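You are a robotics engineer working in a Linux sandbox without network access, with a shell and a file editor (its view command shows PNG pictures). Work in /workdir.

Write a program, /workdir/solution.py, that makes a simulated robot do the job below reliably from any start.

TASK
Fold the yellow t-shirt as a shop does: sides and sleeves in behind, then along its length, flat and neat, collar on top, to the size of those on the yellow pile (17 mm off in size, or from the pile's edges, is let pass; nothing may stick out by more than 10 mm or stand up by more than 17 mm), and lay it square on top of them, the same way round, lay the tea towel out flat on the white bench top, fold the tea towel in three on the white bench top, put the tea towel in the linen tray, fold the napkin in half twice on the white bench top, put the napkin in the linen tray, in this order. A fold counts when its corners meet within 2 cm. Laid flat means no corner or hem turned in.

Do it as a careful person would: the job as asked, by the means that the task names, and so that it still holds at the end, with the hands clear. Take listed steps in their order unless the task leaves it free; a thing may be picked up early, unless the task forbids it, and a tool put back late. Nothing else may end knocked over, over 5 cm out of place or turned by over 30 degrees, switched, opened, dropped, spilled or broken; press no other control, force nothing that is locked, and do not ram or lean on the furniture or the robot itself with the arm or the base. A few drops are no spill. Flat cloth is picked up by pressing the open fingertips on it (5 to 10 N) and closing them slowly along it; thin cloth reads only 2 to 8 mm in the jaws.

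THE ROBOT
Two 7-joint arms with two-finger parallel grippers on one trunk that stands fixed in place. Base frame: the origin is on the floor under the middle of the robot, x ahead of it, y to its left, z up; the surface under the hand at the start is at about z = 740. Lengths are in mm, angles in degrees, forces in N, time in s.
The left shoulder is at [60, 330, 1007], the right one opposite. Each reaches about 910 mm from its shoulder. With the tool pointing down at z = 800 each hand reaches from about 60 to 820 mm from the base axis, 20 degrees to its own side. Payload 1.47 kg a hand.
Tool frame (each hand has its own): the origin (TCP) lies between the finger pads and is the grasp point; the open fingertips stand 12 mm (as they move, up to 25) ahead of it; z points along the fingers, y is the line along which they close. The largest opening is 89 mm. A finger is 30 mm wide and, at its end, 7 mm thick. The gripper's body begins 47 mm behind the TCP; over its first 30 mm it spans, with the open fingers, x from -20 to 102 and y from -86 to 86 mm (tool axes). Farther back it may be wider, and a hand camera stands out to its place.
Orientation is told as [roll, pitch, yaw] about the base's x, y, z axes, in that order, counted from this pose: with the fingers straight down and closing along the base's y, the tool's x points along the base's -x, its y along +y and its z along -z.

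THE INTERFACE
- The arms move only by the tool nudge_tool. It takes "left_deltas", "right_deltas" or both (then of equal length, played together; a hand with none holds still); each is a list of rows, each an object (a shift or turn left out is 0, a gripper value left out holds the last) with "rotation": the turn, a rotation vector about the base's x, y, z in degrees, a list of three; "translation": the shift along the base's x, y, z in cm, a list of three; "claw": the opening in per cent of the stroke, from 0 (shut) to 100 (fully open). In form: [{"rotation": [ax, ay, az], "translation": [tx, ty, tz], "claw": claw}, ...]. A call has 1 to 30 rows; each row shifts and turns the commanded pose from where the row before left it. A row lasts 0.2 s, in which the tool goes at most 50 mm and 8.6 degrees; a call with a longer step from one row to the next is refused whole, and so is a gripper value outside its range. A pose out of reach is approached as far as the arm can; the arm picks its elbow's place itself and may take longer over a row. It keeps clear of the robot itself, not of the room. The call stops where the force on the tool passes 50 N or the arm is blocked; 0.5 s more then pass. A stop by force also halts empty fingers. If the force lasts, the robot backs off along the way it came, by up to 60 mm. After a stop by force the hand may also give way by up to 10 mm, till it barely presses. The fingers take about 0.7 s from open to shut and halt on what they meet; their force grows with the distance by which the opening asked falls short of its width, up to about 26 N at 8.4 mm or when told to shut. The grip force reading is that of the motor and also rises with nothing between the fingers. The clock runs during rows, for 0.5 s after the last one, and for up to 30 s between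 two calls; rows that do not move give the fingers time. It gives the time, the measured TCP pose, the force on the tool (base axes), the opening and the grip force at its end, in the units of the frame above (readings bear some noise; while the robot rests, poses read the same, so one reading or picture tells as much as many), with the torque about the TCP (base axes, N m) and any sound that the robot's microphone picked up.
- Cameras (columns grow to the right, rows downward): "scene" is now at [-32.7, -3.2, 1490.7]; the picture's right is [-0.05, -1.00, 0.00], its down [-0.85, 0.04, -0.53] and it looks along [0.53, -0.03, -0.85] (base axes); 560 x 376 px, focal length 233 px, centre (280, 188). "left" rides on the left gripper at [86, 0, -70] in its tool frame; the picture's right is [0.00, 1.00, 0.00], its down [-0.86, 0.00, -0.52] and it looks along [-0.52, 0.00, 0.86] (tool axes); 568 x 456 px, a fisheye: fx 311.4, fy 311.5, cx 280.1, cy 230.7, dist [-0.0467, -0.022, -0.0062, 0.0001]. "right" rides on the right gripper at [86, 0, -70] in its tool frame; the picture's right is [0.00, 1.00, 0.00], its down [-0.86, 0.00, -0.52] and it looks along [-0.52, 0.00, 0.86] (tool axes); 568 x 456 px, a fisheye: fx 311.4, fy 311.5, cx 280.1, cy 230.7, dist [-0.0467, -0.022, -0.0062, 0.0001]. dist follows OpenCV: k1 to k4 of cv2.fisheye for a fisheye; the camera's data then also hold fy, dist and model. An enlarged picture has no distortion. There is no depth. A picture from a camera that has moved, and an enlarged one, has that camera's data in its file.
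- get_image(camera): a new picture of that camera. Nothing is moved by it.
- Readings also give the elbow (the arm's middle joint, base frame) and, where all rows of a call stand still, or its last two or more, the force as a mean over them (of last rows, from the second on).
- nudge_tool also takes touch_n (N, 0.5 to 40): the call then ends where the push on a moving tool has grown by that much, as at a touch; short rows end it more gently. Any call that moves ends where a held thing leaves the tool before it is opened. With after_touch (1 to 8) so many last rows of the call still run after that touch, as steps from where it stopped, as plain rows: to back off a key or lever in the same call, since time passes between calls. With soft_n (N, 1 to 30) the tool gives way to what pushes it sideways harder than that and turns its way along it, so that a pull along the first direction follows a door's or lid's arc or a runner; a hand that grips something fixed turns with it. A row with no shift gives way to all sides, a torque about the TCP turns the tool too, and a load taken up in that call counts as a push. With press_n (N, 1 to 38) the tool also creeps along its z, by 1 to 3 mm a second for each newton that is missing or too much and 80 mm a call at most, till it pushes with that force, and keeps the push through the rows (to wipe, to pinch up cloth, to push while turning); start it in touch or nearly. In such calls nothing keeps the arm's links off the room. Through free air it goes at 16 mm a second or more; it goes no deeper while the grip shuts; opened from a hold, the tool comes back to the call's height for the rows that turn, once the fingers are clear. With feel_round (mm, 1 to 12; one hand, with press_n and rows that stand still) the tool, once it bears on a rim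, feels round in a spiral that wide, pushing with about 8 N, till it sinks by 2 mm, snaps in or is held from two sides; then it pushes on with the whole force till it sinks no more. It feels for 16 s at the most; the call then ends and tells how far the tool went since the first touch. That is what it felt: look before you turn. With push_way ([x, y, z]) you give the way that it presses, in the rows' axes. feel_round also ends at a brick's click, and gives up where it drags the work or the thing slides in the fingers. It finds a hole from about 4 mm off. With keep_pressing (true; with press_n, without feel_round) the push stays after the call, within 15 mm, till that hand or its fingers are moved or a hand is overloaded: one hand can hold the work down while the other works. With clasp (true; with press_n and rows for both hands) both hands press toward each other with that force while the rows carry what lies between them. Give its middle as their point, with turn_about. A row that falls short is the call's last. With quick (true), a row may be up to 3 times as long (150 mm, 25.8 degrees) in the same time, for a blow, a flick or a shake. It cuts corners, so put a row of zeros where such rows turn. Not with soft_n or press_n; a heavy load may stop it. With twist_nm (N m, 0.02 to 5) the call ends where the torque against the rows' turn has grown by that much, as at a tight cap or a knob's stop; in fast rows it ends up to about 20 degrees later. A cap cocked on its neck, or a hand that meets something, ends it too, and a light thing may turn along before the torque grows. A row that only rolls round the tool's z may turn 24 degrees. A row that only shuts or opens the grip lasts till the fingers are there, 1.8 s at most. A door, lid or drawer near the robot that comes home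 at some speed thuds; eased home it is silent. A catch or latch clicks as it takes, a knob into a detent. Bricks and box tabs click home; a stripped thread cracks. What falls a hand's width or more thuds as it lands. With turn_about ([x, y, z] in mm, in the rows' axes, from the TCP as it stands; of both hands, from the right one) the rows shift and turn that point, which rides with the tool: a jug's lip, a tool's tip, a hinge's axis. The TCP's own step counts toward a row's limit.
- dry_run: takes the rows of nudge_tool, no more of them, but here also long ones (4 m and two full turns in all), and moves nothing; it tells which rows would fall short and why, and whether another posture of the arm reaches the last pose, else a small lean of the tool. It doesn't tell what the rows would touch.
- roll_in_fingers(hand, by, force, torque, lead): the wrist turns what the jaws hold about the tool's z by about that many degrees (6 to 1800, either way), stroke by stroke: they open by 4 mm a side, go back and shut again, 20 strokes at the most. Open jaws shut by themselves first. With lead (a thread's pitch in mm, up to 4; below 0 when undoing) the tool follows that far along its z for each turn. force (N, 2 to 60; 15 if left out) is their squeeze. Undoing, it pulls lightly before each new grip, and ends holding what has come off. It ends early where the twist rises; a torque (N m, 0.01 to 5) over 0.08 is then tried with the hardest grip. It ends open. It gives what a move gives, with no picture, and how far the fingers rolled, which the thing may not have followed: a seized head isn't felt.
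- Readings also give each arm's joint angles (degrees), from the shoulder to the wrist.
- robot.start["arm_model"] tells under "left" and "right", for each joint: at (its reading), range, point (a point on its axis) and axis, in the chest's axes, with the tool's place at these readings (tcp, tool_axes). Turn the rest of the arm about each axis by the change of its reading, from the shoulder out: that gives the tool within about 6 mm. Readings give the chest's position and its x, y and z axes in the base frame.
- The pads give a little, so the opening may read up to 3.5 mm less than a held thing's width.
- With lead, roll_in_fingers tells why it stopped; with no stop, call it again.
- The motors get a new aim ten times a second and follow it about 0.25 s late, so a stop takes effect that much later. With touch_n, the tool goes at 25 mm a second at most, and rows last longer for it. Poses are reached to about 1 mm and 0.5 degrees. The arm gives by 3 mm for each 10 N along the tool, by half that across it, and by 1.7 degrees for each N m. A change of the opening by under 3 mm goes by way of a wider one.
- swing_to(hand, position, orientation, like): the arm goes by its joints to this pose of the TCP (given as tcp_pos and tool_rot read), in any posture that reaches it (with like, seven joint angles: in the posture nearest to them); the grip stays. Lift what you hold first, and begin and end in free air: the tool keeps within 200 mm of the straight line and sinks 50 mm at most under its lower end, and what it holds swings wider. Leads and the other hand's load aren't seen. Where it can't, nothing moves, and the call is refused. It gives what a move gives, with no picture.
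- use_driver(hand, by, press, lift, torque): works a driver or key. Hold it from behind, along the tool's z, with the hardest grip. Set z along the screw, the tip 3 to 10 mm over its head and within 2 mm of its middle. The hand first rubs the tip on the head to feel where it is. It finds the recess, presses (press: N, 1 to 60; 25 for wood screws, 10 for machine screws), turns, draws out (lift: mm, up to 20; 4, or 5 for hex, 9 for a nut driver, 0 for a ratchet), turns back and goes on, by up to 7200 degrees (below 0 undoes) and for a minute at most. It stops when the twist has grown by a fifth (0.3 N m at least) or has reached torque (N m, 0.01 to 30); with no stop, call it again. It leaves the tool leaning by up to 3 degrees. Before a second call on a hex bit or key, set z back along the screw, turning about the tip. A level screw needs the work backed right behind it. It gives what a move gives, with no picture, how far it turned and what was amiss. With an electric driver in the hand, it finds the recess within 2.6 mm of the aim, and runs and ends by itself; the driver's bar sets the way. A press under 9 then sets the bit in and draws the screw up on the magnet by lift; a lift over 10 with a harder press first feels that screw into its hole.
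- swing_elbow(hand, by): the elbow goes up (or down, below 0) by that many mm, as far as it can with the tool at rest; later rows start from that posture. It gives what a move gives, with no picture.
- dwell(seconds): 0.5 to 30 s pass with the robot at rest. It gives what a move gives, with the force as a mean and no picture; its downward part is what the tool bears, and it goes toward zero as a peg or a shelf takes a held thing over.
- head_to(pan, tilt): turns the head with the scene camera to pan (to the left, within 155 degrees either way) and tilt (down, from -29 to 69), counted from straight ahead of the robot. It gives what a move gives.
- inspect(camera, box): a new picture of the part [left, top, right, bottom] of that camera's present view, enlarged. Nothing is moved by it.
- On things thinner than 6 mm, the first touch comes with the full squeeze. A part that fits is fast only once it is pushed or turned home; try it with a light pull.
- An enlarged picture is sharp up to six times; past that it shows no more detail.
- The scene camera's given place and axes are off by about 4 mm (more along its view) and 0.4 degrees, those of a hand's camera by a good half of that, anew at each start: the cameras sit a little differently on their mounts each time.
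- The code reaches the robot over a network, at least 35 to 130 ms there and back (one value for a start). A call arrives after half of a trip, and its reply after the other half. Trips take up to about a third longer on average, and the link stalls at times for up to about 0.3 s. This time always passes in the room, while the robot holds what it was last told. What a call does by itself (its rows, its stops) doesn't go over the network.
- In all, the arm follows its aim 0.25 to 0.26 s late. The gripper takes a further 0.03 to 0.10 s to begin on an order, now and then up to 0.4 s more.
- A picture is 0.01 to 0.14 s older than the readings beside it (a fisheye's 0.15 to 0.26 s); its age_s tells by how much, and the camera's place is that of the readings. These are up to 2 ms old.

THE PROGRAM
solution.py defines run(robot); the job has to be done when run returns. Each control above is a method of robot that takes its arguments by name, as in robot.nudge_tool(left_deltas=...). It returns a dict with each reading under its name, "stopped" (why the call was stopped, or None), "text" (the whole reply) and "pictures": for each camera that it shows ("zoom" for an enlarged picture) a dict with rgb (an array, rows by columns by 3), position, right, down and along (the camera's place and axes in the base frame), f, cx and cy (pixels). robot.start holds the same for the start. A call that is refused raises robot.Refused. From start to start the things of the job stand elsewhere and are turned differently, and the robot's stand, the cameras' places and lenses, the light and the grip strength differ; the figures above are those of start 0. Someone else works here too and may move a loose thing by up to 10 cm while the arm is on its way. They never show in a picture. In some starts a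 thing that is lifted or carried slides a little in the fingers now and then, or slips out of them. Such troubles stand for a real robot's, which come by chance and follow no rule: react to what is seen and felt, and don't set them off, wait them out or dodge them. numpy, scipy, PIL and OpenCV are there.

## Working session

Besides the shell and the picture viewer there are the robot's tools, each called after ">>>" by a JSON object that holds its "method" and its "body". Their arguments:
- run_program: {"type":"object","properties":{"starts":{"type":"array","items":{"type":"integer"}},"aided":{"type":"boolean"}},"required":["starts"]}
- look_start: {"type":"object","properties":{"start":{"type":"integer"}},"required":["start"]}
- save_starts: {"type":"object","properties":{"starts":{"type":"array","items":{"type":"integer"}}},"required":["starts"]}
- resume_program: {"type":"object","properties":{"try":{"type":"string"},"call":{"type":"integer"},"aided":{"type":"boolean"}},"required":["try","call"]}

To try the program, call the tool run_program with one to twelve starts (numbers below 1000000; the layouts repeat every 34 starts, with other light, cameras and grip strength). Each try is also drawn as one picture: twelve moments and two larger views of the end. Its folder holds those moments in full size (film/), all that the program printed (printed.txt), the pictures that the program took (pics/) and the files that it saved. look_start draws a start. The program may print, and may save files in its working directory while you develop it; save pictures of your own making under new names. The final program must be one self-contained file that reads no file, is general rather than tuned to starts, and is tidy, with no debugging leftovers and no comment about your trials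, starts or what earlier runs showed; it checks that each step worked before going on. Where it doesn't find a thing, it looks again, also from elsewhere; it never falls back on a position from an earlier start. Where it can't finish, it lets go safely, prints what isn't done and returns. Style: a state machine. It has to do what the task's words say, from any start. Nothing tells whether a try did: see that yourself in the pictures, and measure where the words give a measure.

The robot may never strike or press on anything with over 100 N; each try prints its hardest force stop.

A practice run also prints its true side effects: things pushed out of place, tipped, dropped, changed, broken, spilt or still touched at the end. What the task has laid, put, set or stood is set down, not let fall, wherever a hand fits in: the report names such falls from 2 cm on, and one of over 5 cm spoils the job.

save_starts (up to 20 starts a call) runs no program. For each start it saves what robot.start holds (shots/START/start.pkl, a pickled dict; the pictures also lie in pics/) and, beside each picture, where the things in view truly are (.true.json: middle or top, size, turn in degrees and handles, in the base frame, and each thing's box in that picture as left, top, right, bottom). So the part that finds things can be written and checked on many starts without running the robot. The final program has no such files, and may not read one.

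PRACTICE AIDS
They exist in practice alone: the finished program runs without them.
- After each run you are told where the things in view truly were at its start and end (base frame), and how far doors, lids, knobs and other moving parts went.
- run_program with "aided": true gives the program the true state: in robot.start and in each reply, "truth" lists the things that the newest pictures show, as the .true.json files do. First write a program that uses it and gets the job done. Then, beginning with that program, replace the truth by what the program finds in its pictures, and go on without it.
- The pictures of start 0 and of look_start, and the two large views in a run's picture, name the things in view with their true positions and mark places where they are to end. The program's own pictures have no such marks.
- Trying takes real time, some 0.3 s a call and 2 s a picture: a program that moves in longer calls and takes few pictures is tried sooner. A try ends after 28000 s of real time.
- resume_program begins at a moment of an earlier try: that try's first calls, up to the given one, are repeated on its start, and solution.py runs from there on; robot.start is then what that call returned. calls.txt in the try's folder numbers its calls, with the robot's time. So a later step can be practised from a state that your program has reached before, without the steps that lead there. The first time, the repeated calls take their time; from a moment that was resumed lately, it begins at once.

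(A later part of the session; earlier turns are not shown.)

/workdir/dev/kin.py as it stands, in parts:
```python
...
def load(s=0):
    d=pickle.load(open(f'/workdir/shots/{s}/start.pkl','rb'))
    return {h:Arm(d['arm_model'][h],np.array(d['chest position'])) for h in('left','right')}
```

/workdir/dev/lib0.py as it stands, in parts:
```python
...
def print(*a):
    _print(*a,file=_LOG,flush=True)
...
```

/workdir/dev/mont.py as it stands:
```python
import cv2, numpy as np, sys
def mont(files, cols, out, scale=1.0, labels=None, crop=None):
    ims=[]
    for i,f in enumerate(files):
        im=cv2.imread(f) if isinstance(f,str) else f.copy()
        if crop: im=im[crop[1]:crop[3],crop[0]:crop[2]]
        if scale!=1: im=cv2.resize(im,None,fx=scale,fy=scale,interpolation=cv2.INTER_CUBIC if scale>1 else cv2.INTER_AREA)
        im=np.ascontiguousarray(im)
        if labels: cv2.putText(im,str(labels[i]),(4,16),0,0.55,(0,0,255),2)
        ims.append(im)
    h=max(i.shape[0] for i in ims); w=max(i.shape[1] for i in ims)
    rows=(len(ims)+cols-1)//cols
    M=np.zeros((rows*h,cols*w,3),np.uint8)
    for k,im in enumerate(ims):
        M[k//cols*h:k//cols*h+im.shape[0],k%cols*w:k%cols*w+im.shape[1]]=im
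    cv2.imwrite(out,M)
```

```bash
cd /workdir; cat dev/e13.py; cat dev/e6.py; cat dev/e11.py; cat dev/log.sh; cat dev/v.py; dev/log.sh 16 | head -150
```

```text
def top(b,h):
    b.pic(h); t=b.truth('napkin')
    if not t: b.pic(); t=b.truth('napkin')
    return t[0]
def crow(a,c,step,dz=-.1):
    n=max(1,round(abs(a-c)/step)); return [{'claw':float(v)/.89,'translation':[0,0,dz/10]} for v in np.linspace(a,c,n+1)[1:]]
def attempt(b,h,c,inward,mode,d,op,force=7,upto=6,rise=0,first=False):
    p=c+dirv(inward)*d; az=ang(p-[60,330*SIDE[h]])
    hd=inward+(0 if mode=='across' else 90); hd=az+(hd-az+90)%180-90
    if first: go(b,h,*pose(h,p,60,hd,0,0,op))
    else: b.move(**{h:(*pose(h,p,40,hd,0,0,op),op/.89)},speed=240,turn=42)
    b.move(**{h:(*pose(h,p,3,hd,0,0,op),op/.89)},speed=130,hold=2)
    b.call('nudge_tool',**{h+'_deltas':[Z0]*6+crow(op,upto,8)+[{'translation':[0,0,-.01]}]},press_n=force)
    if rise: b.call('nudge_tool',**{h+'_deltas':crow(upto,4,5,rise)+[Z0,{'claw':0},Z0]})
    else: b.call('nudge_tool',**{h+'_deltas':[Z0,{'claw':0},Z0]},press_n=2.5)
    q=b.pos(h); o=np.r_[dirv(inward),0]
    r=b.move(**{h:(q+[0,0,45]+o*15,)},speed=120,hold=1); w=b.r[h+'_gripper_width']; t=top(b,h)
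    b.move(**{h:([q[0],q[1],768]-o*8,)},speed=120); b.move(**{h:(None,None,40)},hold=1); b.move(**{h:(q+[0,0,40]-o*20,)},speed=200)
    return w,t,top(b,h)
def run(robot):
    b=Bot(robot); L=layout(robot); h='right'
    b.scene=robot.start['pictures']['scene']; t=b.truth('napkin')[0]
    S=[4,6,13,14,15,18,20,26,27,31,32,22]
    V=[dict(mode='across',d=15,op=72),dict(mode='across',d=7,op=58),dict(mode='across',d=12,op=66,upto=14,rise=2.5),
       dict(mode='across',d=12,op=66,upto=26,rise=1.5),dict(mode='along',d=22,op=70),dict(mode='along',d=12,op=50)][S.index(L)%6]
    print('L',L,V)
    try:
      for n,k in enumerate([3,2,1,3,2,1]):
        c=np.array(t['own_corners'])[:,:2]; m=c.mean(0)
        w,u,t=attempt(b,h,c[k],ang(m-c[k]),first=n==0,**V)
        c=np.array(t['own_corners'])[:,:2]
        print('  ',k,'HELD' if u['top_z']>775 else 'miss',w,'z',u['own_corners'][k][2]-740,'after z',t['own_corners'][k][2]-740,'top',t['top_z']-740,'diag',round(np.linalg.norm(c[k]-c[(k+2)%4])))
    except Exception as e: print('EXC',repr(e)[:200])
def ang(v): return math.degrees(math.atan2(v[1],v[0]))
def shirt_pose(b):
    t=tr(b,'yellow t-shirt'); c=np.array(t['corners'])[:,:2]; m=c.mean(0)
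    e=[c[1]-c[0]+c[2]-c[3],c[3]-c[0]+c[2]-c[1]]; n=np.array(t['neck'][:2])-m
    A=[ang(s*v) for v in e for s in(1,-1)]; a=max(A,key=lambda a:dirv(a)@n)
    print('pose',m,a); return m,a
def shirt(b,V):
    pc,pa=pile(b); print('pile',pc,pa)
    xh,yc=sides(b,V); g=V.get('g',68); gr=V.get('gr',68)
    pts={'left':(xh+214,yc+g),'right':(xh+214,yc-gr)}; Y={'left':-90,'right':90}; off={'left':g,'right':-gr}
    tuck(b,pts,180,Y,60,[(-25,60,0),(-90,150,0),(-150,240,0)],None,thick=8,clear=14)
    def F(m,phi,z,l=0,hands=HANDS): return {h:reach(h,[*(m+dirv(phi+90)*off[h]),TZ+z],tool(Y[h]+phi,l,phi)) for h in hands}
    def path(L,**kw):
        W=[F(*a) for a in L]; b.move(**{h:[w[h] for w in W] for h in W[0]},**kw)
    if V['mode']=='land':
        phi=V['phi']; d=dirv(phi); c=pc+V['shift']
        path([(c+d*125,phi,290)],speed=120,turn=25); b.show('over'); b.pic()
        path([(c+d*115,phi,250),(c-d*10,phi,140,10),(c-d*75,phi,75,25),(c-d*90,phi,64,25)],speed=100); b.show('laid'); b.pic()
        if V.get('turn'):
            L=[(c+(pc-c)*f-dirv(phi+(pa-phi)*f)*90,phi+(pa-phi)*f,64,25) for f in(.25,.5,.75,1)]; path(L,speed=50,turn=15); b.show('turned'); c=pc; phi=pa; d=dirv(pa)
        b.move(left=(None,None,45),right=(None,None,45),hold=2)
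        path([(c-d*120,phi,90,25),(c-d*130,phi,200,0)],speed=150)
    else:
        # trailer path of the rear point, backwards from the goal
        gv=np.array([-92.,-gr]); r=np.linalg.norm(gv); Lr=(r*r+86**2)/r; dg=ang(-gv)
        h1=pa+dg; h0=V['h0']; rt=V['rt']
        rear=pc+dirv(h1)*(Lr-r); P=[(rear,h1)]
        rear=rear+dirv(h1)*15; P.append((rear,h1))
        for hh in np.linspace(h1,h0,6)[1:]:
            rear=rear+dirv((hh+P[-1][1])/2)*rt*math.radians(abs(hh-P[-1][1])); P.append((rear,hh))
        while True:
            rear=rear+dirv(h0)*30; P.append((rear,h0)); q=rear-dirv(h0)*Lr-pc
            if q@dirv(pa+90)>95+V['gap']: break
        P=P[::-1]; G=[(re-dirv(hh)*Lr,hh-dg) for re,hh in P]; print(G)
        q,phi=G[0]; d=dirv(phi); m=q+dirv(phi+90)*gr
        path([(m+d*150,phi,240)],speed=120,turn=25); b.show('over')
        path([(m+d*150,phi,205),(m+d*60,phi,120,10),(m,phi,V['z0'],15)],speed=100); b.show('laid'); b.pic()
        b.move(left=(None,None,45),hold=2); b.move(left=(b.pos('left')+[-15,15,120],),speed=150); park(b,['left']); lookat(b,*(pc+[0,120]),200,300)
        n=len(G); W=[reach('right',[*q,TZ+(V['z0'] if i<n-6 else 64)],tool(90+phi,15 if i<n-2 else 25,phi)) for i,(q,phi) in enumerate(G)]
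        b.move(right=W[1:n-5],speed=70,turn=20); b.show('half'); lookat(b,*(pc+[0,120]),200,300); tr(b,'yellow t-shirt')
        b.move(right=W[n-5:],speed=70,turn=20); b.show('there'); lookat(b,*pc,160,200)
        b.move(right=(None,None,45),hold=2); q=G[-1][0]; d=dirv(pa)
        b.move(right=[reach('right',[*(q-d*30),TZ+90],tool(90+pa,25,pa)),reach('right',[*(q-d*40),TZ+200],tool(90+pa))],speed=150)
    park(b,['left']); go(b,'right',[400,-620,1050],tool(180)); lookat(b,*pc,170,170)
    m,a=shirt_pose(b); print('pile',pile(b) if b.truth('folded yellow t-shirt') else None)
    slide(b,'right',m,90+a,pc,90+pa,800,force=V.get('f',2))
    go(b,'right',[400,-620,1050],tool(180)); lookat(b,*pc,170,170); shirt_pose(b); print('pile',pile(b) if b.truth('folded yellow t-shirt') else None)
def own(b,name):
    t=tr(b,name); return np.array(t['own_corners'])
def corner_grip(b,G,op=80,force=3,inset=22,**kw):
    """G hand->(corner xy, azimuth pointing inward)"""
    def yaw(a): return 180+(a-180+90)%180-90
    pinch(b,{h:(np.array(p)+dirv(a)*inset,tool(yaw(a))) for h,(p,a) in G.items()},op,thick=0,force=force,**kw)
def towel(b,V):
    t=tr(b,'tea towel',0); D,C,B,A=np.array(t['own_corners'])[:,:2]
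    away(b)
    if V['mode']=='corner':
        pinch(b,{'right':(A+[16,14],tool(135))},60,thick=1)
        b.move(right=[([A[0]+30,A[1]+40,900],),([400,200,1100],),([380,60,1300],tool(200))],speed=200); b.show('hang'); b.pic('right'); tr(b,'tea towel')
        b.move(right=[([400,200,1200],),([400,-180,810],),([400,-260,775],)],speed=200); b.move(right=(None,None,50),hold=2); b.move(right=([400,-280,900],))
    else:
        pinch(b,{'right':(A+[16,14],tool(135)),'left':(C+[-10,-12],tool(135))},60,thick=1,clear=14)
        b.move(right=[([A[0]+30,A[1]-50,900],),([450,-190,1080],tool(180))],left=[([C[0],C[1]-60,900],),([450,200,1080],tool(180))],speed=200); b.show('hang'); tr(b,'tea towel')
        b.move(right=([450,-270,1080],),left=([450,280,1080],),touch_n=2); b.show('stretch'); tr(b,'tea towel')
        yl,yr=b.pos('left')[1]-5,b.pos('right')[1]+5
        b.move(right=[([600,yr,1030],),([370,yr,800],),([330,yr,775],)],left=[([600,yl,1030],),([370,yl,800],),([330,yl,775],)],speed=150)
        b.move(right=(None,None,50),left=(None,None,50),hold=2); b.move(right=([330,yr,900],),left=([330,yl,900],))
    park(b); lookat(b,420,20,230,380); tr(b,'tea towel')
def napkin(b,V):
    c=np.array(tr(b,'napkin',0)['own_corners'])[:,:2]; m=c.mean(0); a=ang(c[3]-c[0])
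    edge=b.truth('white bench top')[0]['top'][0]-370
    away(b)
    g=np.array([edge+135-V['over'],0])
    slide(b,'right',m,90+a,[400,-60],90,741,force=V['f'],speed=V['v'])
    park(b,['right']); lookat(b,400,0,220,260); c=own(b,'napkin')[:,:2]; m=c.mean(0); a=ang(c[3]-c[0]+c[2]-c[1])
    if V['mode']=='corners':
        for k,h in((3,'left'),(2,'right'),(0,'right'),(1,'left'),(3,'left'),(2,'right')):
            c=own(b,'napkin')[:,:2]; m=c.mean(0)
            corner_grip(b,{h:(c[k],ang(m-c[k]))},force=V['cf'],last=V['cf']); p=b.pos(h); o=np.r_[(c[k]-m)/190,0]
            b.move(**{h:(p+[0,0,50]-o*15,)},speed=80); b.show('RESULT'); b.pic(h)
            b.move(**{h:(p+[0,0,6]+o*8,)},speed=80); b.move(**{h:(None,None,50)},hold=2); b.move(**{h:(p+[0,0,100]+o*20,)}); park(b,[h])
        lookat(b,400,0,220,260); c=own(b,'napkin')[:,:2]; m=c.mean(0); a=ang(c[3]-c[0]+c[2]-c[1])
    else:
        slide(b,'right',m,90+a,g,90,741,force=V['f'],speed=V['v']); park(b,['right']); lookat(b,*g,220,260)
        c=own(b,'napkin')[:,:2]; m=c.mean(0); a=ang(c[3]-c[0]+c[2]-c[1])
    d=dirv(a)
    tuck(b,{'left':m-d*(135-V['over']-12 if V['mode']!='corners' else 115),'right':m+d*112},a+90,{'left':a,'right':a+180} if 0 else {'left':a+180,'right':a+180},V['op'],[(-20,50,0),(-110,135,0)],[(0,22,20),(20,9,20)],thick=1,cam='scene',seq=True)
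    park(b); lookat(b,*m,220,260); tr(b,'napkin')
def run(robot):
    b=Bot(robot); L=layout(robot); print('layout',L)
    S=dict(op=32,lean=30,w=90)
    f,V={0:(shirt,dict(S,mode='land',phi=35,shift=[0,0],turn=1)),
       3:(shirt,dict(S,mode='land',phi=45,shift=[0,0])),
       8:(shirt,dict(S,mode='drag',h0=95,rt=100,gap=10,z0=80)),
       29:(shirt,dict(S,mode='drag',h0=90,rt=100,gap=10,z0=90,gr=35,g=75)),
       2:(shirt,dict(S,mode='drag',h0=100,rt=70,gap=10,z0=80)),
       1:(towel,dict(mode='corner')),
       11:(towel,dict(mode='diag')),
       17:(napkin,dict(mode='over',op=40,over=20,f=2,v=50)),
       24:(napkin,dict(mode='corners',op=40,over=20,f=3,v=80,cf=3)),
       }[L]
    begin(b); f(b,V); b.show('end')
def napkin(b,V):
    m,a=frame(corners(b,'napkin','start',False)); by=b.truth('white bench top')[0]['top'][1]
    away(b)
    W=np.array([440.,min(-40,by-70)])
    slide(b,'right',m,90+a,W,90,741,force=2,speed=70); stow(b,['right'])
    m,a=frame(corners(b,'napkin','slid'))
    o=135-V['inset']; t=V['tilt']; phi=a+90
    g=Ridge(b,{'left':(o,-90,t),'right':(-o+8,-90,t)})
    g.pinch(m,phi,V['op'],force=V.get('f',7)); d=dirv(phi); r=V['roll']
    g.path([(m,phi,60),(m-d*30,phi,150)],speed=130); print(g.widths()); corners(b,'napkin','hang')
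    g.path([(m+d*10,phi,112),(m+d*70,phi,50,r/2),(m+d*115,phi,4,r)],speed=120)
    g.release(m+d*115,phi,3,r); stow(b); lookat(b,*(m+d*50),190,230)
    c=corners(b,'napkin','fold1'); print('   gaps',np.linalg.norm(c[0]-c[1]).round(),np.linalg.norm(c[2]-c[3]).round())
    e=(c[3]+c[2]-c[0]-c[1])/2; a=ang(e); m=c.mean(0)+dirv(a+90)*64
    if V['two']:
        o=V['two']; t=-V['tilt2']; phi=a+180
        g=Ridge(b,{'left':(-o,-90,t),'right':(o,90,t)})
        g.hands={'left':(-o,-90,t),'right':(o,90-360,t)} if 0 else g.hands
    else:
        phi=a+180; g=Ridge(b,{'left':(V.get('off',0),90,V['tilt2'])})
    g.pinch(m,phi,V['op2'],thick=2,clear=8,force=V.get('f',7)); d=dirv(phi)
    g.path([(m,phi,60),(m-d*60,phi,150)],speed=130); print(g.widths()); corners(b,'napkin','hang2')
    g.path([(m-d*20,phi,112),(m+d*40,phi,50,r/2),(m+d*85,phi,4,r)],speed=120)
    g.release(m+d*85,phi,3,r); stow(b,list(g.hands)); lookat(b,*(m+d*20),130,150)
    c=corners(b,'napkin','fold2'); print('   spread',max(np.linalg.norm(p-q) for p in c for q in c).round(),b.truth('napkin')[0]['corners'])
    # carry
    K=np.array(b.truth('napkin')[0]['corners'])[:,:2]; mc=K.mean(0); edge=mc+d*(np.sort((K-mc)@d)[2:].mean())
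    g=Ridge(b,{'left':(0,90,V['tilt3'])}); m=edge-d*V['in3']
    g.pinch(m,phi,V['op3'],thick=3,clear=14)
    g.path([(m,phi,60),(m-d*40,phi,170)],speed=130); print(g.widths()); b.pic('right'); corners(b,'napkin','hang3')
    q=np.array([470.,0]); g.path([(q-d*70,phi,150),(q-d*20,phi,112),(q+d*40,phi,50,r/2),(q+d*85,phi,4,r)],speed=120)
    g.release(q+d*85,phi,3,r); stow(b,['left']); lookat(b,*(q+d*20),130,150)
    c=corners(b,'napkin','carried'); print('   spread',max(np.linalg.norm(p-q) for p in c for q in c).round(),b.truth('napkin')[0]['corners'])
def run(robot):
    b=Bot(robot); L=layout(robot)
    A=dict(inset=32,tilt=25,op=46,roll=35,two=0,tilt2=25,op2=50,tilt3=0,in3=14,op3=44)
    V=dict(A,**{0:{},2:dict(op=36,op2=40,in3=32,tilt3=25),7:dict(op=56,op2=64,tilt3=25),9:dict(tilt=15,tilt2=15,in3=4),
       10:dict(tilt=35,tilt2=35,in3=64,tilt3=25),12:dict(inset=22,two=45,tilt2=15),18:dict(inset=45,two=45,tilt2=22,roll=20),
       23:dict(op=56,inset=22,two=50,tilt2=15,op2=60,in3=32,tilt3=25),28:dict(f=4,two=40,tilt2=18,in3=64,tilt3=25),29:dict(f=10,tilt2=0,op2=60),
       31:dict(op=36,tilt=35,two=45,tilt2=18,op2=40,in3=4),32:dict(op=64,inset=40,off=12,roll=45)}.get(L,{}))
    print('layout',L,V)
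    try: begin(b); napkin(b,V)
    except Exception as e: print('EXC',repr(e)[:300])
#!/bin/bash
for d in $(ls -d /workdir/runs/$(printf %03d $1)_start${2:-*} | sort -V); do grep -v "^    *[lr] \[\|^{\|^\[.*\(closing\|pinched\|touch\|slid\)\|## start\|## slid" $d/log.txt | sed 's/d01.*//; s/, 74[0-9]\(\.0\)\?\]/]/g; s/\.0\b//g; s/np.float64//g; s/, /,/g' | cut -c1-${W:-170}; done
# v.py cols scale kinds[:lo:hi] rundir-globs...   (kinds e.g. zoom,left)
import sys,glob,os; sys.path.insert(0,'/workdir/dev')
from mont import mont
cols=int(sys.argv[1]); sc=float(sys.argv[2]); spec=sys.argv[3].split(':'); kinds=spec[0].split(',')
F=[];L=[]
for r in sys.argv[4:]:
    a=r.split('_')
    for d in sorted(glob.glob(f'/workdir/runs/{int(a[0]):03d}_start'+(a[1] if len(a)>1 else '*')),key=lambda d:int(d.split('start')[1].split('_')[0])):
        fs=[f for f in sorted(glob.glob(d+'/pics/*.png'),key=lambda f:int(os.path.basename(f).split('_')[0])) if os.path.basename(f)[:-4].split('_')[1] in kinds and int(os.path.basename(f).split('_')[0])>0]
        if len(spec)==2: fs=[fs[int(i)] for i in spec[1].split(',') if -len(fs)<=int(i)<len(fs)]
        elif len(spec)==3: fs=fs[int(spec[1]) if spec[1] else None:int(spec[2]) if spec[2] else None]
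        for f in fs: F.append(f); L.append(d.split('start')[1]+':'+os.path.basename(f).split('_')[0])
mont(F,cols,'/workdir/view/a.png',scale=sc,labels=L); print(len(F))
L 4 {'mode': 'across','d': 15,'op': 72}
   3 miss 0.2 z 0 after z 0 top 11 diag 356
   2 HELD 1.6 z 47 after z 4 top 18 diag 368
   1 HELD 1.6 z 40 after z 1 top 20 diag 334
L 6 {'mode': 'across','d': 7,'op': 58}
L 13 {'mode': 'across','d': 12,'op': 66,'upto': 14,'rise': 2.5}
L 14 {'mode': 'across','d': 12,'op': 66,'upto': 26,'rise': 1.5}
   3 HELD 1.6 z 48 after z 0 top 17 diag 362
   2 HELD 1.7 z 56 after z 9 top 15 diag 371
   1 miss 0 z 0 after z 0 top 15 diag 349
   3 HELD 1.3 z 50 after z 6 top 25 diag 316
   2 HELD 1.6 z 57 after z 15 top 24 diag 364
   1 HELD 1.2 z 74 after z 38 top 38 diag 298
L 15 {'mode': 'along','d': 22,'op': 70}
   3 HELD 1.8 z 43 after z 0 top 13 diag 334
   2 HELD 1.8 z 43 after z 0 top 15 diag 325
   1 HELD 2.1 z 41 after z 0 top 15 diag 285
   3 HELD 2 z 44 after z 0 top 28 diag 245
   2 HELD 1.8 z 45 after z 0 top 24 diag 273
   1 HELD 1.9 z 44 after z 0 top 22 diag 204
L 18 {'mode': 'along','d': 12,'op': 50}
   3 miss 0.2 z 0 after z 0 top 0 diag 358
   2 miss 0 z 3 after z 3 top 3 diag 346
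   1 HELD 1.6 z 43 after z 0 top 14 diag 329
   3 HELD 1.5 z 39 after z 0 top 16 diag 313
   2 HELD 0.8 z 46 after z 7 top 18 diag 313
   1 HELD 1.6 z 48 after z 6 top 19 diag 283
L 20 {'mode': 'across','d': 15,'op': 72}
   3 miss 0 z 0 after z 0 top 13 diag 359
   2 HELD 1.5 z 52 after z 7 top 21 diag 372
   1 miss 1.6 z 23 after z 14 top 22 diag 320
   3 HELD 1.5 z 43 after z 0 top 25 diag 313
   2 HELD 1.5 z 54 after z 8 top 22 diag 363
   1 HELD 1.6 z 87 after z 36 top 36 diag 279
L 22 {'mode': 'along','d': 12,'op': 50}
   3 HELD 1.5 z 41 after z 0 top 10 diag 355
   2 miss 0 z 0 after z 0 top 10 diag 349
   1 HELD 1.6 z 44 after z 0 top 13 diag 326
   3 HELD 1.6 z 42 after z 0 top 11 diag 311
   2 miss 0.1 z 0 after z 0 top 12 diag 320
   1 HELD 1.8 z 45 after z 4 top 17 diag 285
L 26 {'mode': 'across','d': 7,'op': 58}
   3 miss 0 z 3 after z 3 top 12 diag 359
   2 miss 0.2 z 0 after z 0 top 13 diag 370
   1 miss 0.1 z 4 after z 4 top 15 diag 335
   3 HELD 1.5 z 45 after z 0 top 21 diag 332
   2 miss 0.1 z 5 after z 5 top 21 diag 362
   1 HELD 1.8 z 45 after z 1 top 30 diag 320
L 27 {'mode': 'across','d': 12,'op': 66,'upto': 14,'rise': 2.5}
   3 HELD 1.5 z 43 after z 0 top 16 diag 360
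   2 HELD 1.7 z 47 after z 1 top 20 diag 365
   1 HELD 1.7 z 47 after z 2 top 20 diag 337
   3 HELD 1.7 z 47 after z 0 top 21 diag 335
   2 HELD 1.7 z 42 after z 4 top 22 diag 360
   1 HELD 1.5 z 48 after z 2 top 22 diag 330
L 31 {'mode': 'across','d': 12,'op': 66,'upto': 26,'rise': 1.5}
   3 miss 0 z 0 after z 0 top 0 diag 361
   2 HELD 1.5 z 62 after z 14 top 17 diag 367
   1 HELD 1.5 z 44 after z 1 top 25 diag 339
   3 miss 0.1 z 13 after z 4 top 24 diag 338
   2 HELD 2.1 z 60 after z 10 top 25 diag 360
   1 HELD 1.4 z 49 after z 0 top 24 diag 334
L 32 {'mode': 'along','d': 22,'op': 70}
   3 HELD 1.8 z 40 after z 0 top 10 diag 336
   2 HELD 1.5 z 42 after z 5 top 14 diag 322
   1 miss 0.3 z 0 after z 0 top 11 diag 295
   3 HELD 2 z 46 after z 4 top 23 diag 251
   2 HELD 2.2 z 50 after z 7 top 30 diag 265
   1 HELD 2 z 34 after z 0 top 27 diag 193
```

View /workdir/start0/pics/000_scene.png

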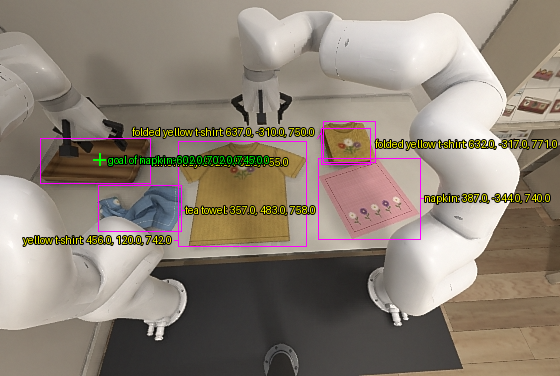

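```bash
cd /workdir; for s in 6 13 4; do ls runs/016_start$s runs/016_start$s/film runs/016_start$s/pics | head -60; cut -c1-260 runs/016_start$s/calls.txt | tail -6; cat runs/016_start$s/printed.txt | tail -5; done
```

```text
runs/016_start6:
calls.txt
film
film.png
log.txt
pics
printed.txt
solution.py

runs/016_start6/film:
00_0s.png
01_0s.png
02_0s.png
03_0s.png
04_0s.png
05_0s.png
06_0s.png
07_0s.png
08_0s.png
09_0s.png
10_0s.png
11_0s.png

runs/016_start6/pics:
000_left.json
000_left.png
000_right.json
000_right.png
000_scene.json
000_scene.png
1 2.6 s swing_to
2 4.2 s nudge_tool
3 8.0 s nudge_tool
runs/016_start13:
calls.txt
film
film.png
log.txt
pics
printed.txt
solution.py

runs/016_start13/film:
00_0s.png
01_0s.png
02_0s.png
03_0s.png
04_0s.png
05_0s.png
06_7s.png
07_7s.png
08_7s.png
09_7s.png
10_7s.png
11_7s.png

runs/016_start13/pics:
000_left.json
000_left.png
000_right.json
000_right.png
000_scene.json
000_scene.png
007_right.json
007_right.png
3 6.6 s nudge_tool
4 8.4 s nudge_tool
5 9.6 s nudge_tool
6 9.7 s get_image
7 10.8 s nudge_tool
8 11.1 s nudge_tool
runs/016_start4:
calls.txt
film
film.png
log.txt
pics
printed.txt
solution.py

runs/016_start4/film:
00_0s.png
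01_8s.png
02_8s.png
03_14s.png
04_19s.png
05_25s.png
06_25s.png
07_32s.png
08_39s.png
09_44s.png
10_44s.png
11_51s.png

runs/016_start4/pics:
000_left.json
000_left.png
000_right.json
000_right.png
000_scene.json
000_scene.png
007_right.json
007_right.png
012_right.json
012_right.png
020_right.json
020_right.png
024_right.json
024_right.png
032_right.json
032_right.png
037_right.json
037_right.png
29 44.7 s nudge_tool
30 44.8 s get_image
31 46.8 s nudge_tool
32 48.2 s nudge_tool
33 51.2 s nudge_tool
34 52.0 s nudge_tool
```

```bash
cd /workdir; python3 -c "
import pickle,json
s=pickle.load(open('shots/0/start.pkl','rb'))
print(s.keys()); print(s['text'][:3000])
"; cat shots/0/pics/000_scene.true.json | python3 -c "
import json,sys
d=json.load(sys.stdin)
for t in (d if isinstance(d,list) else d['things']): print(t)
"
```

```text
dict_keys(['stopped', 'text', 'clock', 'left_tcp_pos', 'left_tool_rot', 'left_ft_force', 'left_moment', 'left_gripper_width', 'left_gripper_force', 'left_joint angles', 'left_elbow', 'right_tcp_pos', 'right_tool_rot', 'right_ft_force', 'right_moment', 'right_gripper_width', 'right_gripper_force', 'right_joint angles', 'right_elbow', 'chest position', 'chest axes', 'head pan, tilt', 'pictures', 'arm_model'])
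clock: 0.0
left_tcp_pos: [440.2, 465.9, 999.9]
left_tool_rot: [0.0, 0.0, 0.0]
left_ft_force: [0.5, 0.1, 0.2]
left_moment: [0.0, 0.02, -0.01]
left_gripper_width: 88.9
left_gripper_force: 0.1
left_joint angles: [-58.4, -17.1, 34.9, 125.7, 10.4, 68.8, 151.5]
left_elbow: [59.4, 277.0, 1298.4]
right_tcp_pos: [530.3, 20.3, 992.8]
right_tool_rot: [0.0, 0.0, -0.1]
right_ft_force: [0.1, 0.4, 0.1]
right_moment: [-0.02, -0.01, 0.0]
right_gripper_width: 88.7
right_gripper_force: 0.0
right_joint angles: [22.0, 23.3, 18.8, 83.3, -7.6, 74.6, -138.6]
right_elbow: [203.0, -253.7, 1255.9]
chest position: [-0.1, 0.0, 1007.0]
chest axes: [[1.0, 0.0, 0.0], [0.0, 1.0, 0.0], [0.0, 0.0, 1.0]]
head pan, tilt: [-2.7, 58.1]
{'name': 'yellow t-shirt', 'centre': [456.0, 120.0, 742.0], 'corners': [[225.0, 287.0, 742.0], [225.0, -46.0, 742.0], [571.0, -132.0, 743.0], [571.0, 372.0, 743.0]], 'top_z': 748.0, 'own_corners': [[225.0, 287.0, 742.0], [225.0, -46.0, 742.0], [571.0, -132.0, 743.0], [571.0, 372.0, 743.0]], 'lies_open': 1.0, 'neck': [659.0, 120.0, 742.0], 'box': [178, 141, 306, 246]}
{'name': 'tea towel', 'centre': [357.0, 483.0, 758.0], 'corners': [[313.0, 605.0, 741.0], [280.0, 355.0, 741.0], [442.0, 343.0, 756.0], [388.0, 618.0, 752.0]], 'top_z': 802.0, 'own_corners': [[300.0, 550.0, 741.0], [388.0, 618.0, 752.0], [407.0, 367.0, 741.0], [280.0, 355.0, 741.0]], 'lies_open': 0.28, 'box': [98, 185, 181, 231]}
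{'name': 'white bench top', 'top': [565.0, 120.0, 740.0], 'size': [1620.0, 740.0], 'yaw': 90.0}
{'name': 'tray', 'top': [602.0, 702.0, 745.0], 'size': [338.0, 198.0], 'yaw': -95.0}
{'name': 'napkin', 'centre': [387.0, -344.0, 740.0], 'corners': [[219.0, -254.0, 740.0], [298.0, -513.0, 740.0], [555.0, -432.0, 740.0], [478.0, -177.0, 740.0]], 'top_z': 747.0, 'own_corners': [[219.0, -254.0, 740.0], [298.0, -513.0, 740.0], [555.0, -432.0, 740.0], [478.0, -177.0, 740.0]], 'lies_open': 1.0, 'box': [318, 158, 420, 239]}
{'name': 'linen tray', 'centre': [602.0, 702.0, 755.0], 'size': [350.0, 210.0, 30.0], 'yaw': -95.0, 'tilt': 0, 'foot_top_z': [740.0, 770.0], 'box': [40, 138, 150, 183]}
{'name': 'folded yellow t-shirt', 'centre': [632.0, -317.0, 771.0], 'size': [189.0, 229.0, 21.0], 'yaw': -88.0, 'tilt': 0, 'foot_top_z': [761.0, 782.0], 'box': [323, 121, 375, 162]}
{'name': 'folded yellow t-shirt', 'centre': [637.0, -310.0, 750.0], 'size': [189.0, 229.0, 21.0], 'yaw': -91.0, 'tilt': 0, 'foot_top_z': [740.0, 761.0], 'box': [321, 128, 370, 164]}
```

```bash
cd /workdir; cat dev/e10.py | head -50; dev/log.sh 12 | cut -c1-120 | head -90
```

```text
Z0={'translation':[0,0,0]}
def state(b,h):
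    b.pic(h)
    t=b.truth('napkin')
    if not t: b.pic(); t=b.truth('napkin')
    t=t[0]; c=np.array(t['own_corners'])
    return t,f"top {t['top_z']-740:.0f} open {t['lies_open']} "+str([round(np.linalg.norm(c[i]-c[(i+1)%4])) for i in range(4)])
def trial(b,h,p,psi,op,force,step,lean=0,twist=0,shove=0,side=0,first=False):
    y=best_yaw(h,p,psi); R=tool(y,lean,y+180)
    P=tipat([*p,TZ+1+15*math.sin(math.radians(abs(lean)))],R,op)
    if first: go(b,h,P+[0,0,50],R)
    else: b.move(**{h:(P+[0,0,35],R,op/.89)},speed=200,turn=42)
    b.move(**{h:(P+[0,0,3],R,op/.89)},speed=130,hold=2)
    n=max(1,round((op-4)/step)); cl=np.linspace(op,4,n+1)[1:]
    tr=np.r_[dirv(psi)*shove+dirv(psi+90)*side,-.1]/10
    rows=[Z0]*7+[{'claw':float(v)/.89,'translation':tr.tolist(),'rotation':[0,0,twist]} for v in cl]+[{'translation':[0,0,-.01]}]*(3 if n<4 else 1)
    r=b.call('nudge_tool',**{h+'_deltas':rows},press_n=force); w1=b.r[h+'_gripper_width']; F=b.r[h+'_ft_force'][2]
    b.call('nudge_tool',**{h+'_deltas':[Z0,{'claw':0},Z0]},press_n=2.5); w=b.r[h+'_gripper_width']; gf=b.r[h+'_gripper_force']
    q=b.pos(h); b.move(**{h:(q+[0,0,20],)},speed=100)
    t,s=state(b,h)
    b.move(**{h:(q+[0,0,4],)},speed=100); b.move(**{h:(None,None,40)},hold=1); b.move(**{h:(q+[0,0,50],)},speed=200)
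    return t,f"{'HELD' if t['top_z']>757 else 'miss'} w {w1} {w} gf {gf} F {F} {s} {r['stopped']}"
def run(robot):
    b=Bot(robot); L=layout(robot); h='right'
    b.scene=robot.start['pictures']['scene']; t=b.truth('napkin')[0]
    d,V={4:(0,dict(op=88,force=7,step=90)),6:(90,dict(op=50,force=7,step=90)),13:(0,dict(op=88,force=10,step=3.9)),
      14:(45,dict(op=50,force=7,step=90)),15:(-45,dict(op=50,force=7,step=90)),18:(0,dict(op=56,force=7,step=10,lean=25)),
      20:(0,dict(op=56,force=7,step=10,twist=8)),22:(90,dict(op=56,force=7,step=14,shove=20)),26:(0,dict(op=56,force=14,step=10)),
      27:(0,dict(op=70,force=1.5,step=12)),31:(22,dict(op=70,force=7,step=12)),32:(45,dict(op=80,force=7,step=14))}[L]
    print('layout',L,d,V)
    try:
      for k,(u,v) in enumerate([(70,-65),(70,65),(-55,-65),(0,0)]):
        c=np.array(t['own_corners'])[:,:2]; m=c.mean(0); a=ang(c[3]-c[0]+c[2]-c[1])
        t,s=trial(b,h,m+dirv(a)*u+dirv(a+90)*v,a+d,first=k==0,**V); t,s2=state(b,h); print(k,s,'|',s2)
    except Exception as e: print('EXC',repr(e)[:200])
layout 4 0 {'op': 88,'force': 7,'step': 90}
0 miss w 3.7 0.1 gf 22.5 F 7.5 top 0 open 0.85 [269,222,201,266] None | top 0 open 0.85 [269,222,201,266]
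1 miss w 3.4 0.1 gf 22.2 F 8.6 top 0 open 0.73 [270,222,183,204] None | top 0 open 0.73 [270,222,183,204]
2 miss w 2.2 0 gf 22.4 F 6.9 top 0 open 0.57 [199,175,197,204] None | top 0 open 0.57 [199,175,197,204]
3 miss w 3.5 0 gf 22.4 F 8.2 top 0 open 0.41 [138,163,161,183] None | top 0 open 0.41 [138,163,161,183]
layout 6 90 {'op': 50,'force': 7,'step': 90}
0 miss w 3.4 0 gf 17.3 F 6.4 top 0 open 0.92 [269,225,236,270] None | top 0 open 0.92 [269,225,236,270]
1 miss w 2.7 0.3 gf 16.9 F 8 top 0 open 0.78 [268,229,198,240] None | top 0 open 0.78 [268,229,198,240]
2 miss w 3.1 0 gf 17.2 F 7.5 top 0 open 0.69 [236,197,198,240] None | top 0 open 0.69 [236,197,198,240]
3 miss w 3.9 0 gf 16.8 F 7.9 top 0 open 0.58 [225,169,193,190] None | top 0 open 0.58 [225,169,193,190]
layout 13 0 {'op': 88,'force': 10,'step': 3.9}
0 miss w 4.4 0 gf 22.5 F 10.5 top 0 open 0.83 [269,214,203,266] None | top 0 open 0.83 [269,214,204,266]
1 HELD w 3.3 1.9 gf 28.2 F 11.3 top 37 open 0.7 [271,215,181,204] None | top 20 open 0.74 [271,217,199,213]
2 HELD w 3.8 1.8 gf 28 F 10.4 top 41 open 0.57 [212,157,201,227] None | top 26 open 0.59 [211,167,199,227]
3 HELD w 4.3 2.1 gf 28.1 F 9.6 top 48 open 0.4 [157,151,165,175] None | top 34 open 0.43 [162,161,173,179]
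layout 14 45 {'op': 50,'force': 7,'step': 90}
0 miss w 4.1 0 gf 22.2 F 7.3 top 0 open 0.9 [269,249,227,270] None | top 0 open 0.9 [269,249,227,270]
1 HELD w 3.9 1.8 gf 27.8 F 6.7 top 30 open 0.81 [269,248,199,231] None | top 16 open 0.83 [269,249,202,239]
2 miss w 3.5 0.2 gf 23.8 F 7.8 top 17 open 0.74 [237,219,203,240] None | top 17 open 0.74 [237,219,203,240]
3 HELD w 3.5 1.8 gf 27.6 F 7.8 top 42 open 0.53 [214,214,172,207] None | top 33 open 0.58 [212,220,176,217]
layout 15 -45 {'op': 50,'force': 7,'step': 90}
0 HELD w 3.5 1.6 gf 26.6 F 7.1 top 32 open 0.88 [270,227,210,269] None | top 32 open 0.91 [271,226,227,270]
1 HELD w 4 1.8 gf 26.7 F 7.7 top 36 open 0.75 [268,234,203,202] None | top 30 open 0.78 [269,234,213,193]
2 HELD w 3.1 1.9 gf 26.8 F 8.5 top 34 open 0.66 [232,195,218,211] None | top 29 open 0.66 [235,203,217,208]
3 HELD w 3.4 1.5 gf 26.8 F 7 top 35 open 0.53 [213,173,205,173] None | top 31 open 0.57 [223,186,208,179]
layout 18 0 {'op': 56,'force': 7,'step': 10,'lean': 25}
0 HELD w 3.6 1.7 gf 28.1 F 7.3 top 44 open 0.9 [270,209,253,269] None | top 22 open 0.93 [270,231,252,270]
1 HELD w 3.1 1.6 gf 27.7 F 7.3 top 56 open 0.82 [270,248,235,204] None | top 35 open 0.86 [270,251,246,208]
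2 HELD w 3.7 1.2 gf 27.7 F 7.6 top 34 open 0.71 [212,217,246,230] None | top 34 open 0.73 [215,223,246,230]
3 HELD w 3.6 1.6 gf 27.9 F 9 top 36 open 0.63 [203,207,244,188] None | top 34 open 0.64 [205,211,246,191]
layout 20 0 {'op': 56,'force': 7,'step': 10,'twist': 8}
0 miss w 3.2 0.1 gf 21.9 F 5.3 top 6 open 0.89 [270,250,188,268] None | top 5 open 0.89 [270,250,188,268]
1 miss w 2.8 0 gf 22.8 F 6.9 top 2 open 0.78 [270,251,205,184] None | top 2 open 0.78 [270,251,205,184]
2 miss w 3.5 0.2 gf 22.6 F 6.4 top 4 open 0.64 [214,208,206,188] None | top 4 open 0.64 [214,208,206,188]
3 miss w 3.7 0.1 gf 23 F 5.7 top 7 open 0.49 [150,199,182,178] None | top 7 open 0.49 [150,199,182,179]
layout 22 90 {'op': 56,'force': 7,'step': 14,'shove': 20}
0 HELD w 2.9 1.5 gf 27.8 F 9.1 top 30 open 0.87 [268,209,221,269] None | top 24 open 0.89 [268,209,231,269]
1 HELD w 0 0 gf 22.6 F 9.3 top 21 open 0.75 [267,193,183,254] None | top 21 open 0.75 [267,194,183,254]
2 HELD w 3.4 1.8 gf 27.9 F 8.2 top 51 open 0.59 [195,167,190,249] None | top 34 open 0.6 [212,163,191,246]
3 HELD w 2.4 2 gf 27.8 F 8 top 54 open 0.38 [176,40,142,249] None | top 36 open 0.41 [184,51,146,249]
layout 26 0 {'op': 56,'force': 14,'step': 10}
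0 miss w 3.4 0 gf 21.3 F 14.4 top 10 open 0.89 [270,236,206,268] None | top 10 open 0.89 [270,236,206,268]
1 HELD w 4 2.1 gf 25.9 F 14.7 top 39 open 0.78 [269,239,194,209] None | top 18 open 0.81 [270,240,202,223]
2 HELD w 3.3 0 gf 21.4 F 12.6 top 19 open 0.67 [216,204,204,226] None | top 19 open 0.67 [216,204,204,226]
3 HELD w 3.4 2.1 gf 26.5 F 16.2 top 35 open 0.5 [201,176,155,195] None | top 26 open 0.57 [212,184,183,207]
layout 27 0 {'op': 70,'force': 1.5,'step': 12}
0 miss w 3.7 0.5 gf 22.8 F 3.1 top 0 open 0.89 [271,238,211,269] None | top 0 open 0.89 [271,238,211,269]
1 HELD w 3.7 1.4 gf 28.3 F 3.1 top 38 open 0.78 [270,238,208,201] None | top 21 open 0.81 [270,239,217,216]
2 HELD w 3 0 gf 23.1 F 0.3 top 19 open 0.68 [203,204,217,228] None | top 19 open 0.68 [203,204,217,228]
3 HELD w 3.5 1.4 gf 27.6 F 3.1 top 35 open 0.5 [184,188,175,183] None | top 20 open 0.52 [188,191,193,184]
layout 31 22 {'op': 70,'force': 7,'step': 12}
0 miss w 3.8 0.2 gf 22.3 F 7.2 top 0 open 0.87 [270,231,220,267] None | top 0 open 0.87 [270,231,220,267]
1 HELD w 3 2 gf 27.7 F 8.1 top 39 open 0.73 [271,229,188,211] None | top 22 open 0.76 [270,231,194,224]
2 HELD w 3.2 2.1 gf 28.3 F 7.9 top 38 open 0.62 [229,172,194,229] None | top 24 open 0.64 [236,184,192,230]
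3 HELD w 4 2 gf 27.9 F 6.3 top 43 open 0.48 [235,145,149,206] None | top 30 open 0.5 [240,145,153,208]
layout 32 45 {'op': 80,'force': 7,'step': 14}
0 HELD w 2.4 1.8 gf 27.8 F 6.6 top 42 open 0.81 [269,208,226,269] None | top 26 open 0.83 [269,209,232,270]
1 HELD w 3.2 2.1 gf 27.8 F 6.9 top 50 open 0.72 [269,212,180,225] None | top 30 open 0.75 [269,212,184,236]
2 HELD w 2 1.6 gf 27.8 F 7.4 top 42 open 0.67 [238,158,212,238] None | top 28 open 0.67 [241,157,212,238]
3 HELD w 2.4 1.4 gf 28.1 F 6.7 top 52 open 0.44 [203,159,169,194] None | top 33 open 0.49 [215,163,182,199]
```

```bash
cd /workdir; cat dev/e12.py; dev/log.sh 15 | cut -c1-140 | head -70; ls runs/015_start13/pics | grep png | tr '\n' ' '
```

```text
def top(b,h):
    b.pic(h); t=b.truth('napkin')
    if not t: b.pic(); t=b.truth('napkin')
    return t[0]
def attempt(b,h,p,hd,op,force,step,tilt=0,shove=0,first=False):
    if first: go(b,h,*pose(h,p,70,hd,tilt,0,op))
    b.move(**{h:(*pose(h,p,30,hd,tilt,0,op),op/.89)},speed=200,turn=42)
    b.move(**{h:(*pose(h,p,4,hd,tilt,0,op),op/.89)},speed=130,hold=2)
    n=max(1,round((op-6)/step)); cl=np.linspace(op,6,n+1)[1:]
    tr=lambda i:(np.r_[dirv(hd+90)*shove*(1 if (i//2)%2 else -1),-.1]/10).tolist()
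    rows=[Z0]*7+[{'claw':float(v)/.89,'translation':tr(i)} for i,v in enumerate(cl)]+[{'translation':[0,0,-.01]}]
    b.call('nudge_tool',**{h+'_deltas':rows},press_n=force)
    b.call('nudge_tool',**{h+'_deltas':[Z0,{'claw':0},Z0]},press_n=2.5); w=b.r[h+'_gripper_width']
    t=top(b,h); q=b.pos(h)
    b.move(**{h:(q+[0,0,4],None,50)},hold=1); b.move(**{h:(q+[0,0,40],)},speed=200)
    return w,t
def run(robot):
    b=Bot(robot); L=layout(robot); h='right'
    b.scene=robot.start['pictures']['scene']; t=b.truth('napkin')[0]
    S=[4,6,13,14,15,18,20,26,27,31,32,22]
    V=[dict(tilt=8,op=80,force=10,step=8),dict(tilt=15,op=80,force=10,step=8),dict(tilt=25,op=80,force=10,step=8),
       dict(tilt=0,op=80,force=10,step=8,shove=14),dict(tilt=12,op=60,force=15,step=6),dict(tilt=12,op=80,force=6,step=4)][S.index(L)%6]
    print('L',L,V)
    try:
      c=np.array(t['own_corners'])[:,:2]; m,a=frame(c)
      for k,(e,u) in enumerate([(0,0),(-90,0),(90,0)]):
        c=np.array(t['own_corners'])[:,:2]
        i,j={0:(2,3),-90:(1,2),90:(3,0)}[e]
        p=m+dirv(a+e)*100; s=''
        for n in range(3):
            v=dict(V)
            if n: v.update(op=60)
            w,t=attempt(b,h,p,a+e,first=n==0,**v); s+=f" {'HELD' if w>.9 else 'miss'} {w} top {t['top_z']-740:.0f};"
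            if w>.9: break
        print('  ',e,s)
    except Exception as e: print('EXC',repr(e)[:200])
L 4 {'tilt': 8,'op': 80,'force': 10,'step': 8}
   0  miss 0 top 13; HELD 2 top 29;
   -90  HELD 1.6 top 33;
   90  miss 0 top 31; HELD 1.7 top 32;
L 6 {'tilt': 15,'op': 80,'force': 10,'step': 8}
   0  HELD 1.4 top 11;
   -90  miss 0.1 top 24; HELD 1.7 top 32;
   90  HELD 1.7 top 37;
L 13 {'tilt': 25,'op': 80,'force': 10,'step': 8}
   0  HELD 1.5 top 23;
   -90  miss 0.1 top 35; HELD 2.4 top 41;
   90  HELD 1.9 top 37;
L 14 {'tilt': 0,'op': 80,'force': 10,'step': 8,'shove': 14}
   0  miss 0.1 top 13; miss 0 top 23; HELD 2 top 26;
L 15 {'tilt': 12,'op': 60,'force': 15,'step': 6}
   0  HELD 1.6 top 26;
   -90  miss 0 top 36; HELD 1.4 top 36;
   90  miss 0.2 top 37; HELD 1.7 top 38;
L 18 {'tilt': 12,'op': 80,'force': 6,'step': 4}
   0  miss 0.1 top 15; HELD 1.7 top 23;
   -90  HELD 1.5 top 34;
   90  miss 0.2 top 30; HELD 1.9 top 31;
L 20 {'tilt': 8,'op': 80,'force': 10,'step': 8}
   0  HELD 2.3 top 21;
   -90  HELD 1.6 top 28;
   90  HELD 1.9 top 37;
L 22 {'tilt': 12,'op': 80,'force': 6,'step': 4}
   0  miss 0.1 top 12; HELD 1.9 top 25;
   -90  HELD 1.6 top 29;
   90  miss 0.2 top 30; HELD 1.4 top 31;
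L 26 {'tilt': 15,'op': 80,'force': 10,'step': 8}
   0  miss 0 top 9; HELD 1.4 top 18;
L 27 {'tilt': 25,'op': 80,'force': 10,'step': 8}
   0  miss 0 top 12; miss 0.2 top 20; HELD 1.9 top 23;
   -90  miss 0.9 top 28; HELD 1.4 top 34;
   90  miss 0 top 37; miss 0 top 39; HELD 1.7 top 40;
L 31 {'tilt': 0,'op': 80,'force': 10,'step': 8,'shove': 14}
   0  miss 0 top 14; HELD 1.9 top 24;
   -90  HELD 2.1 top 34;
L 32 {'tilt': 12,'op': 60,'force': 15,'step': 6}
   0  miss 0.1 top 0; miss 0 top 7; HELD 1.9 top 26;
000_left.png 000_right.png 000_scene.png 007_right.png 017_right.png 026_right.png 036_right.png 
```

```bash
cd /workdir; python3 dev/v.py 3 0.85 right:0 15_4 15_18 15_22 15_26 15_27 15_32
```

```text
6
```

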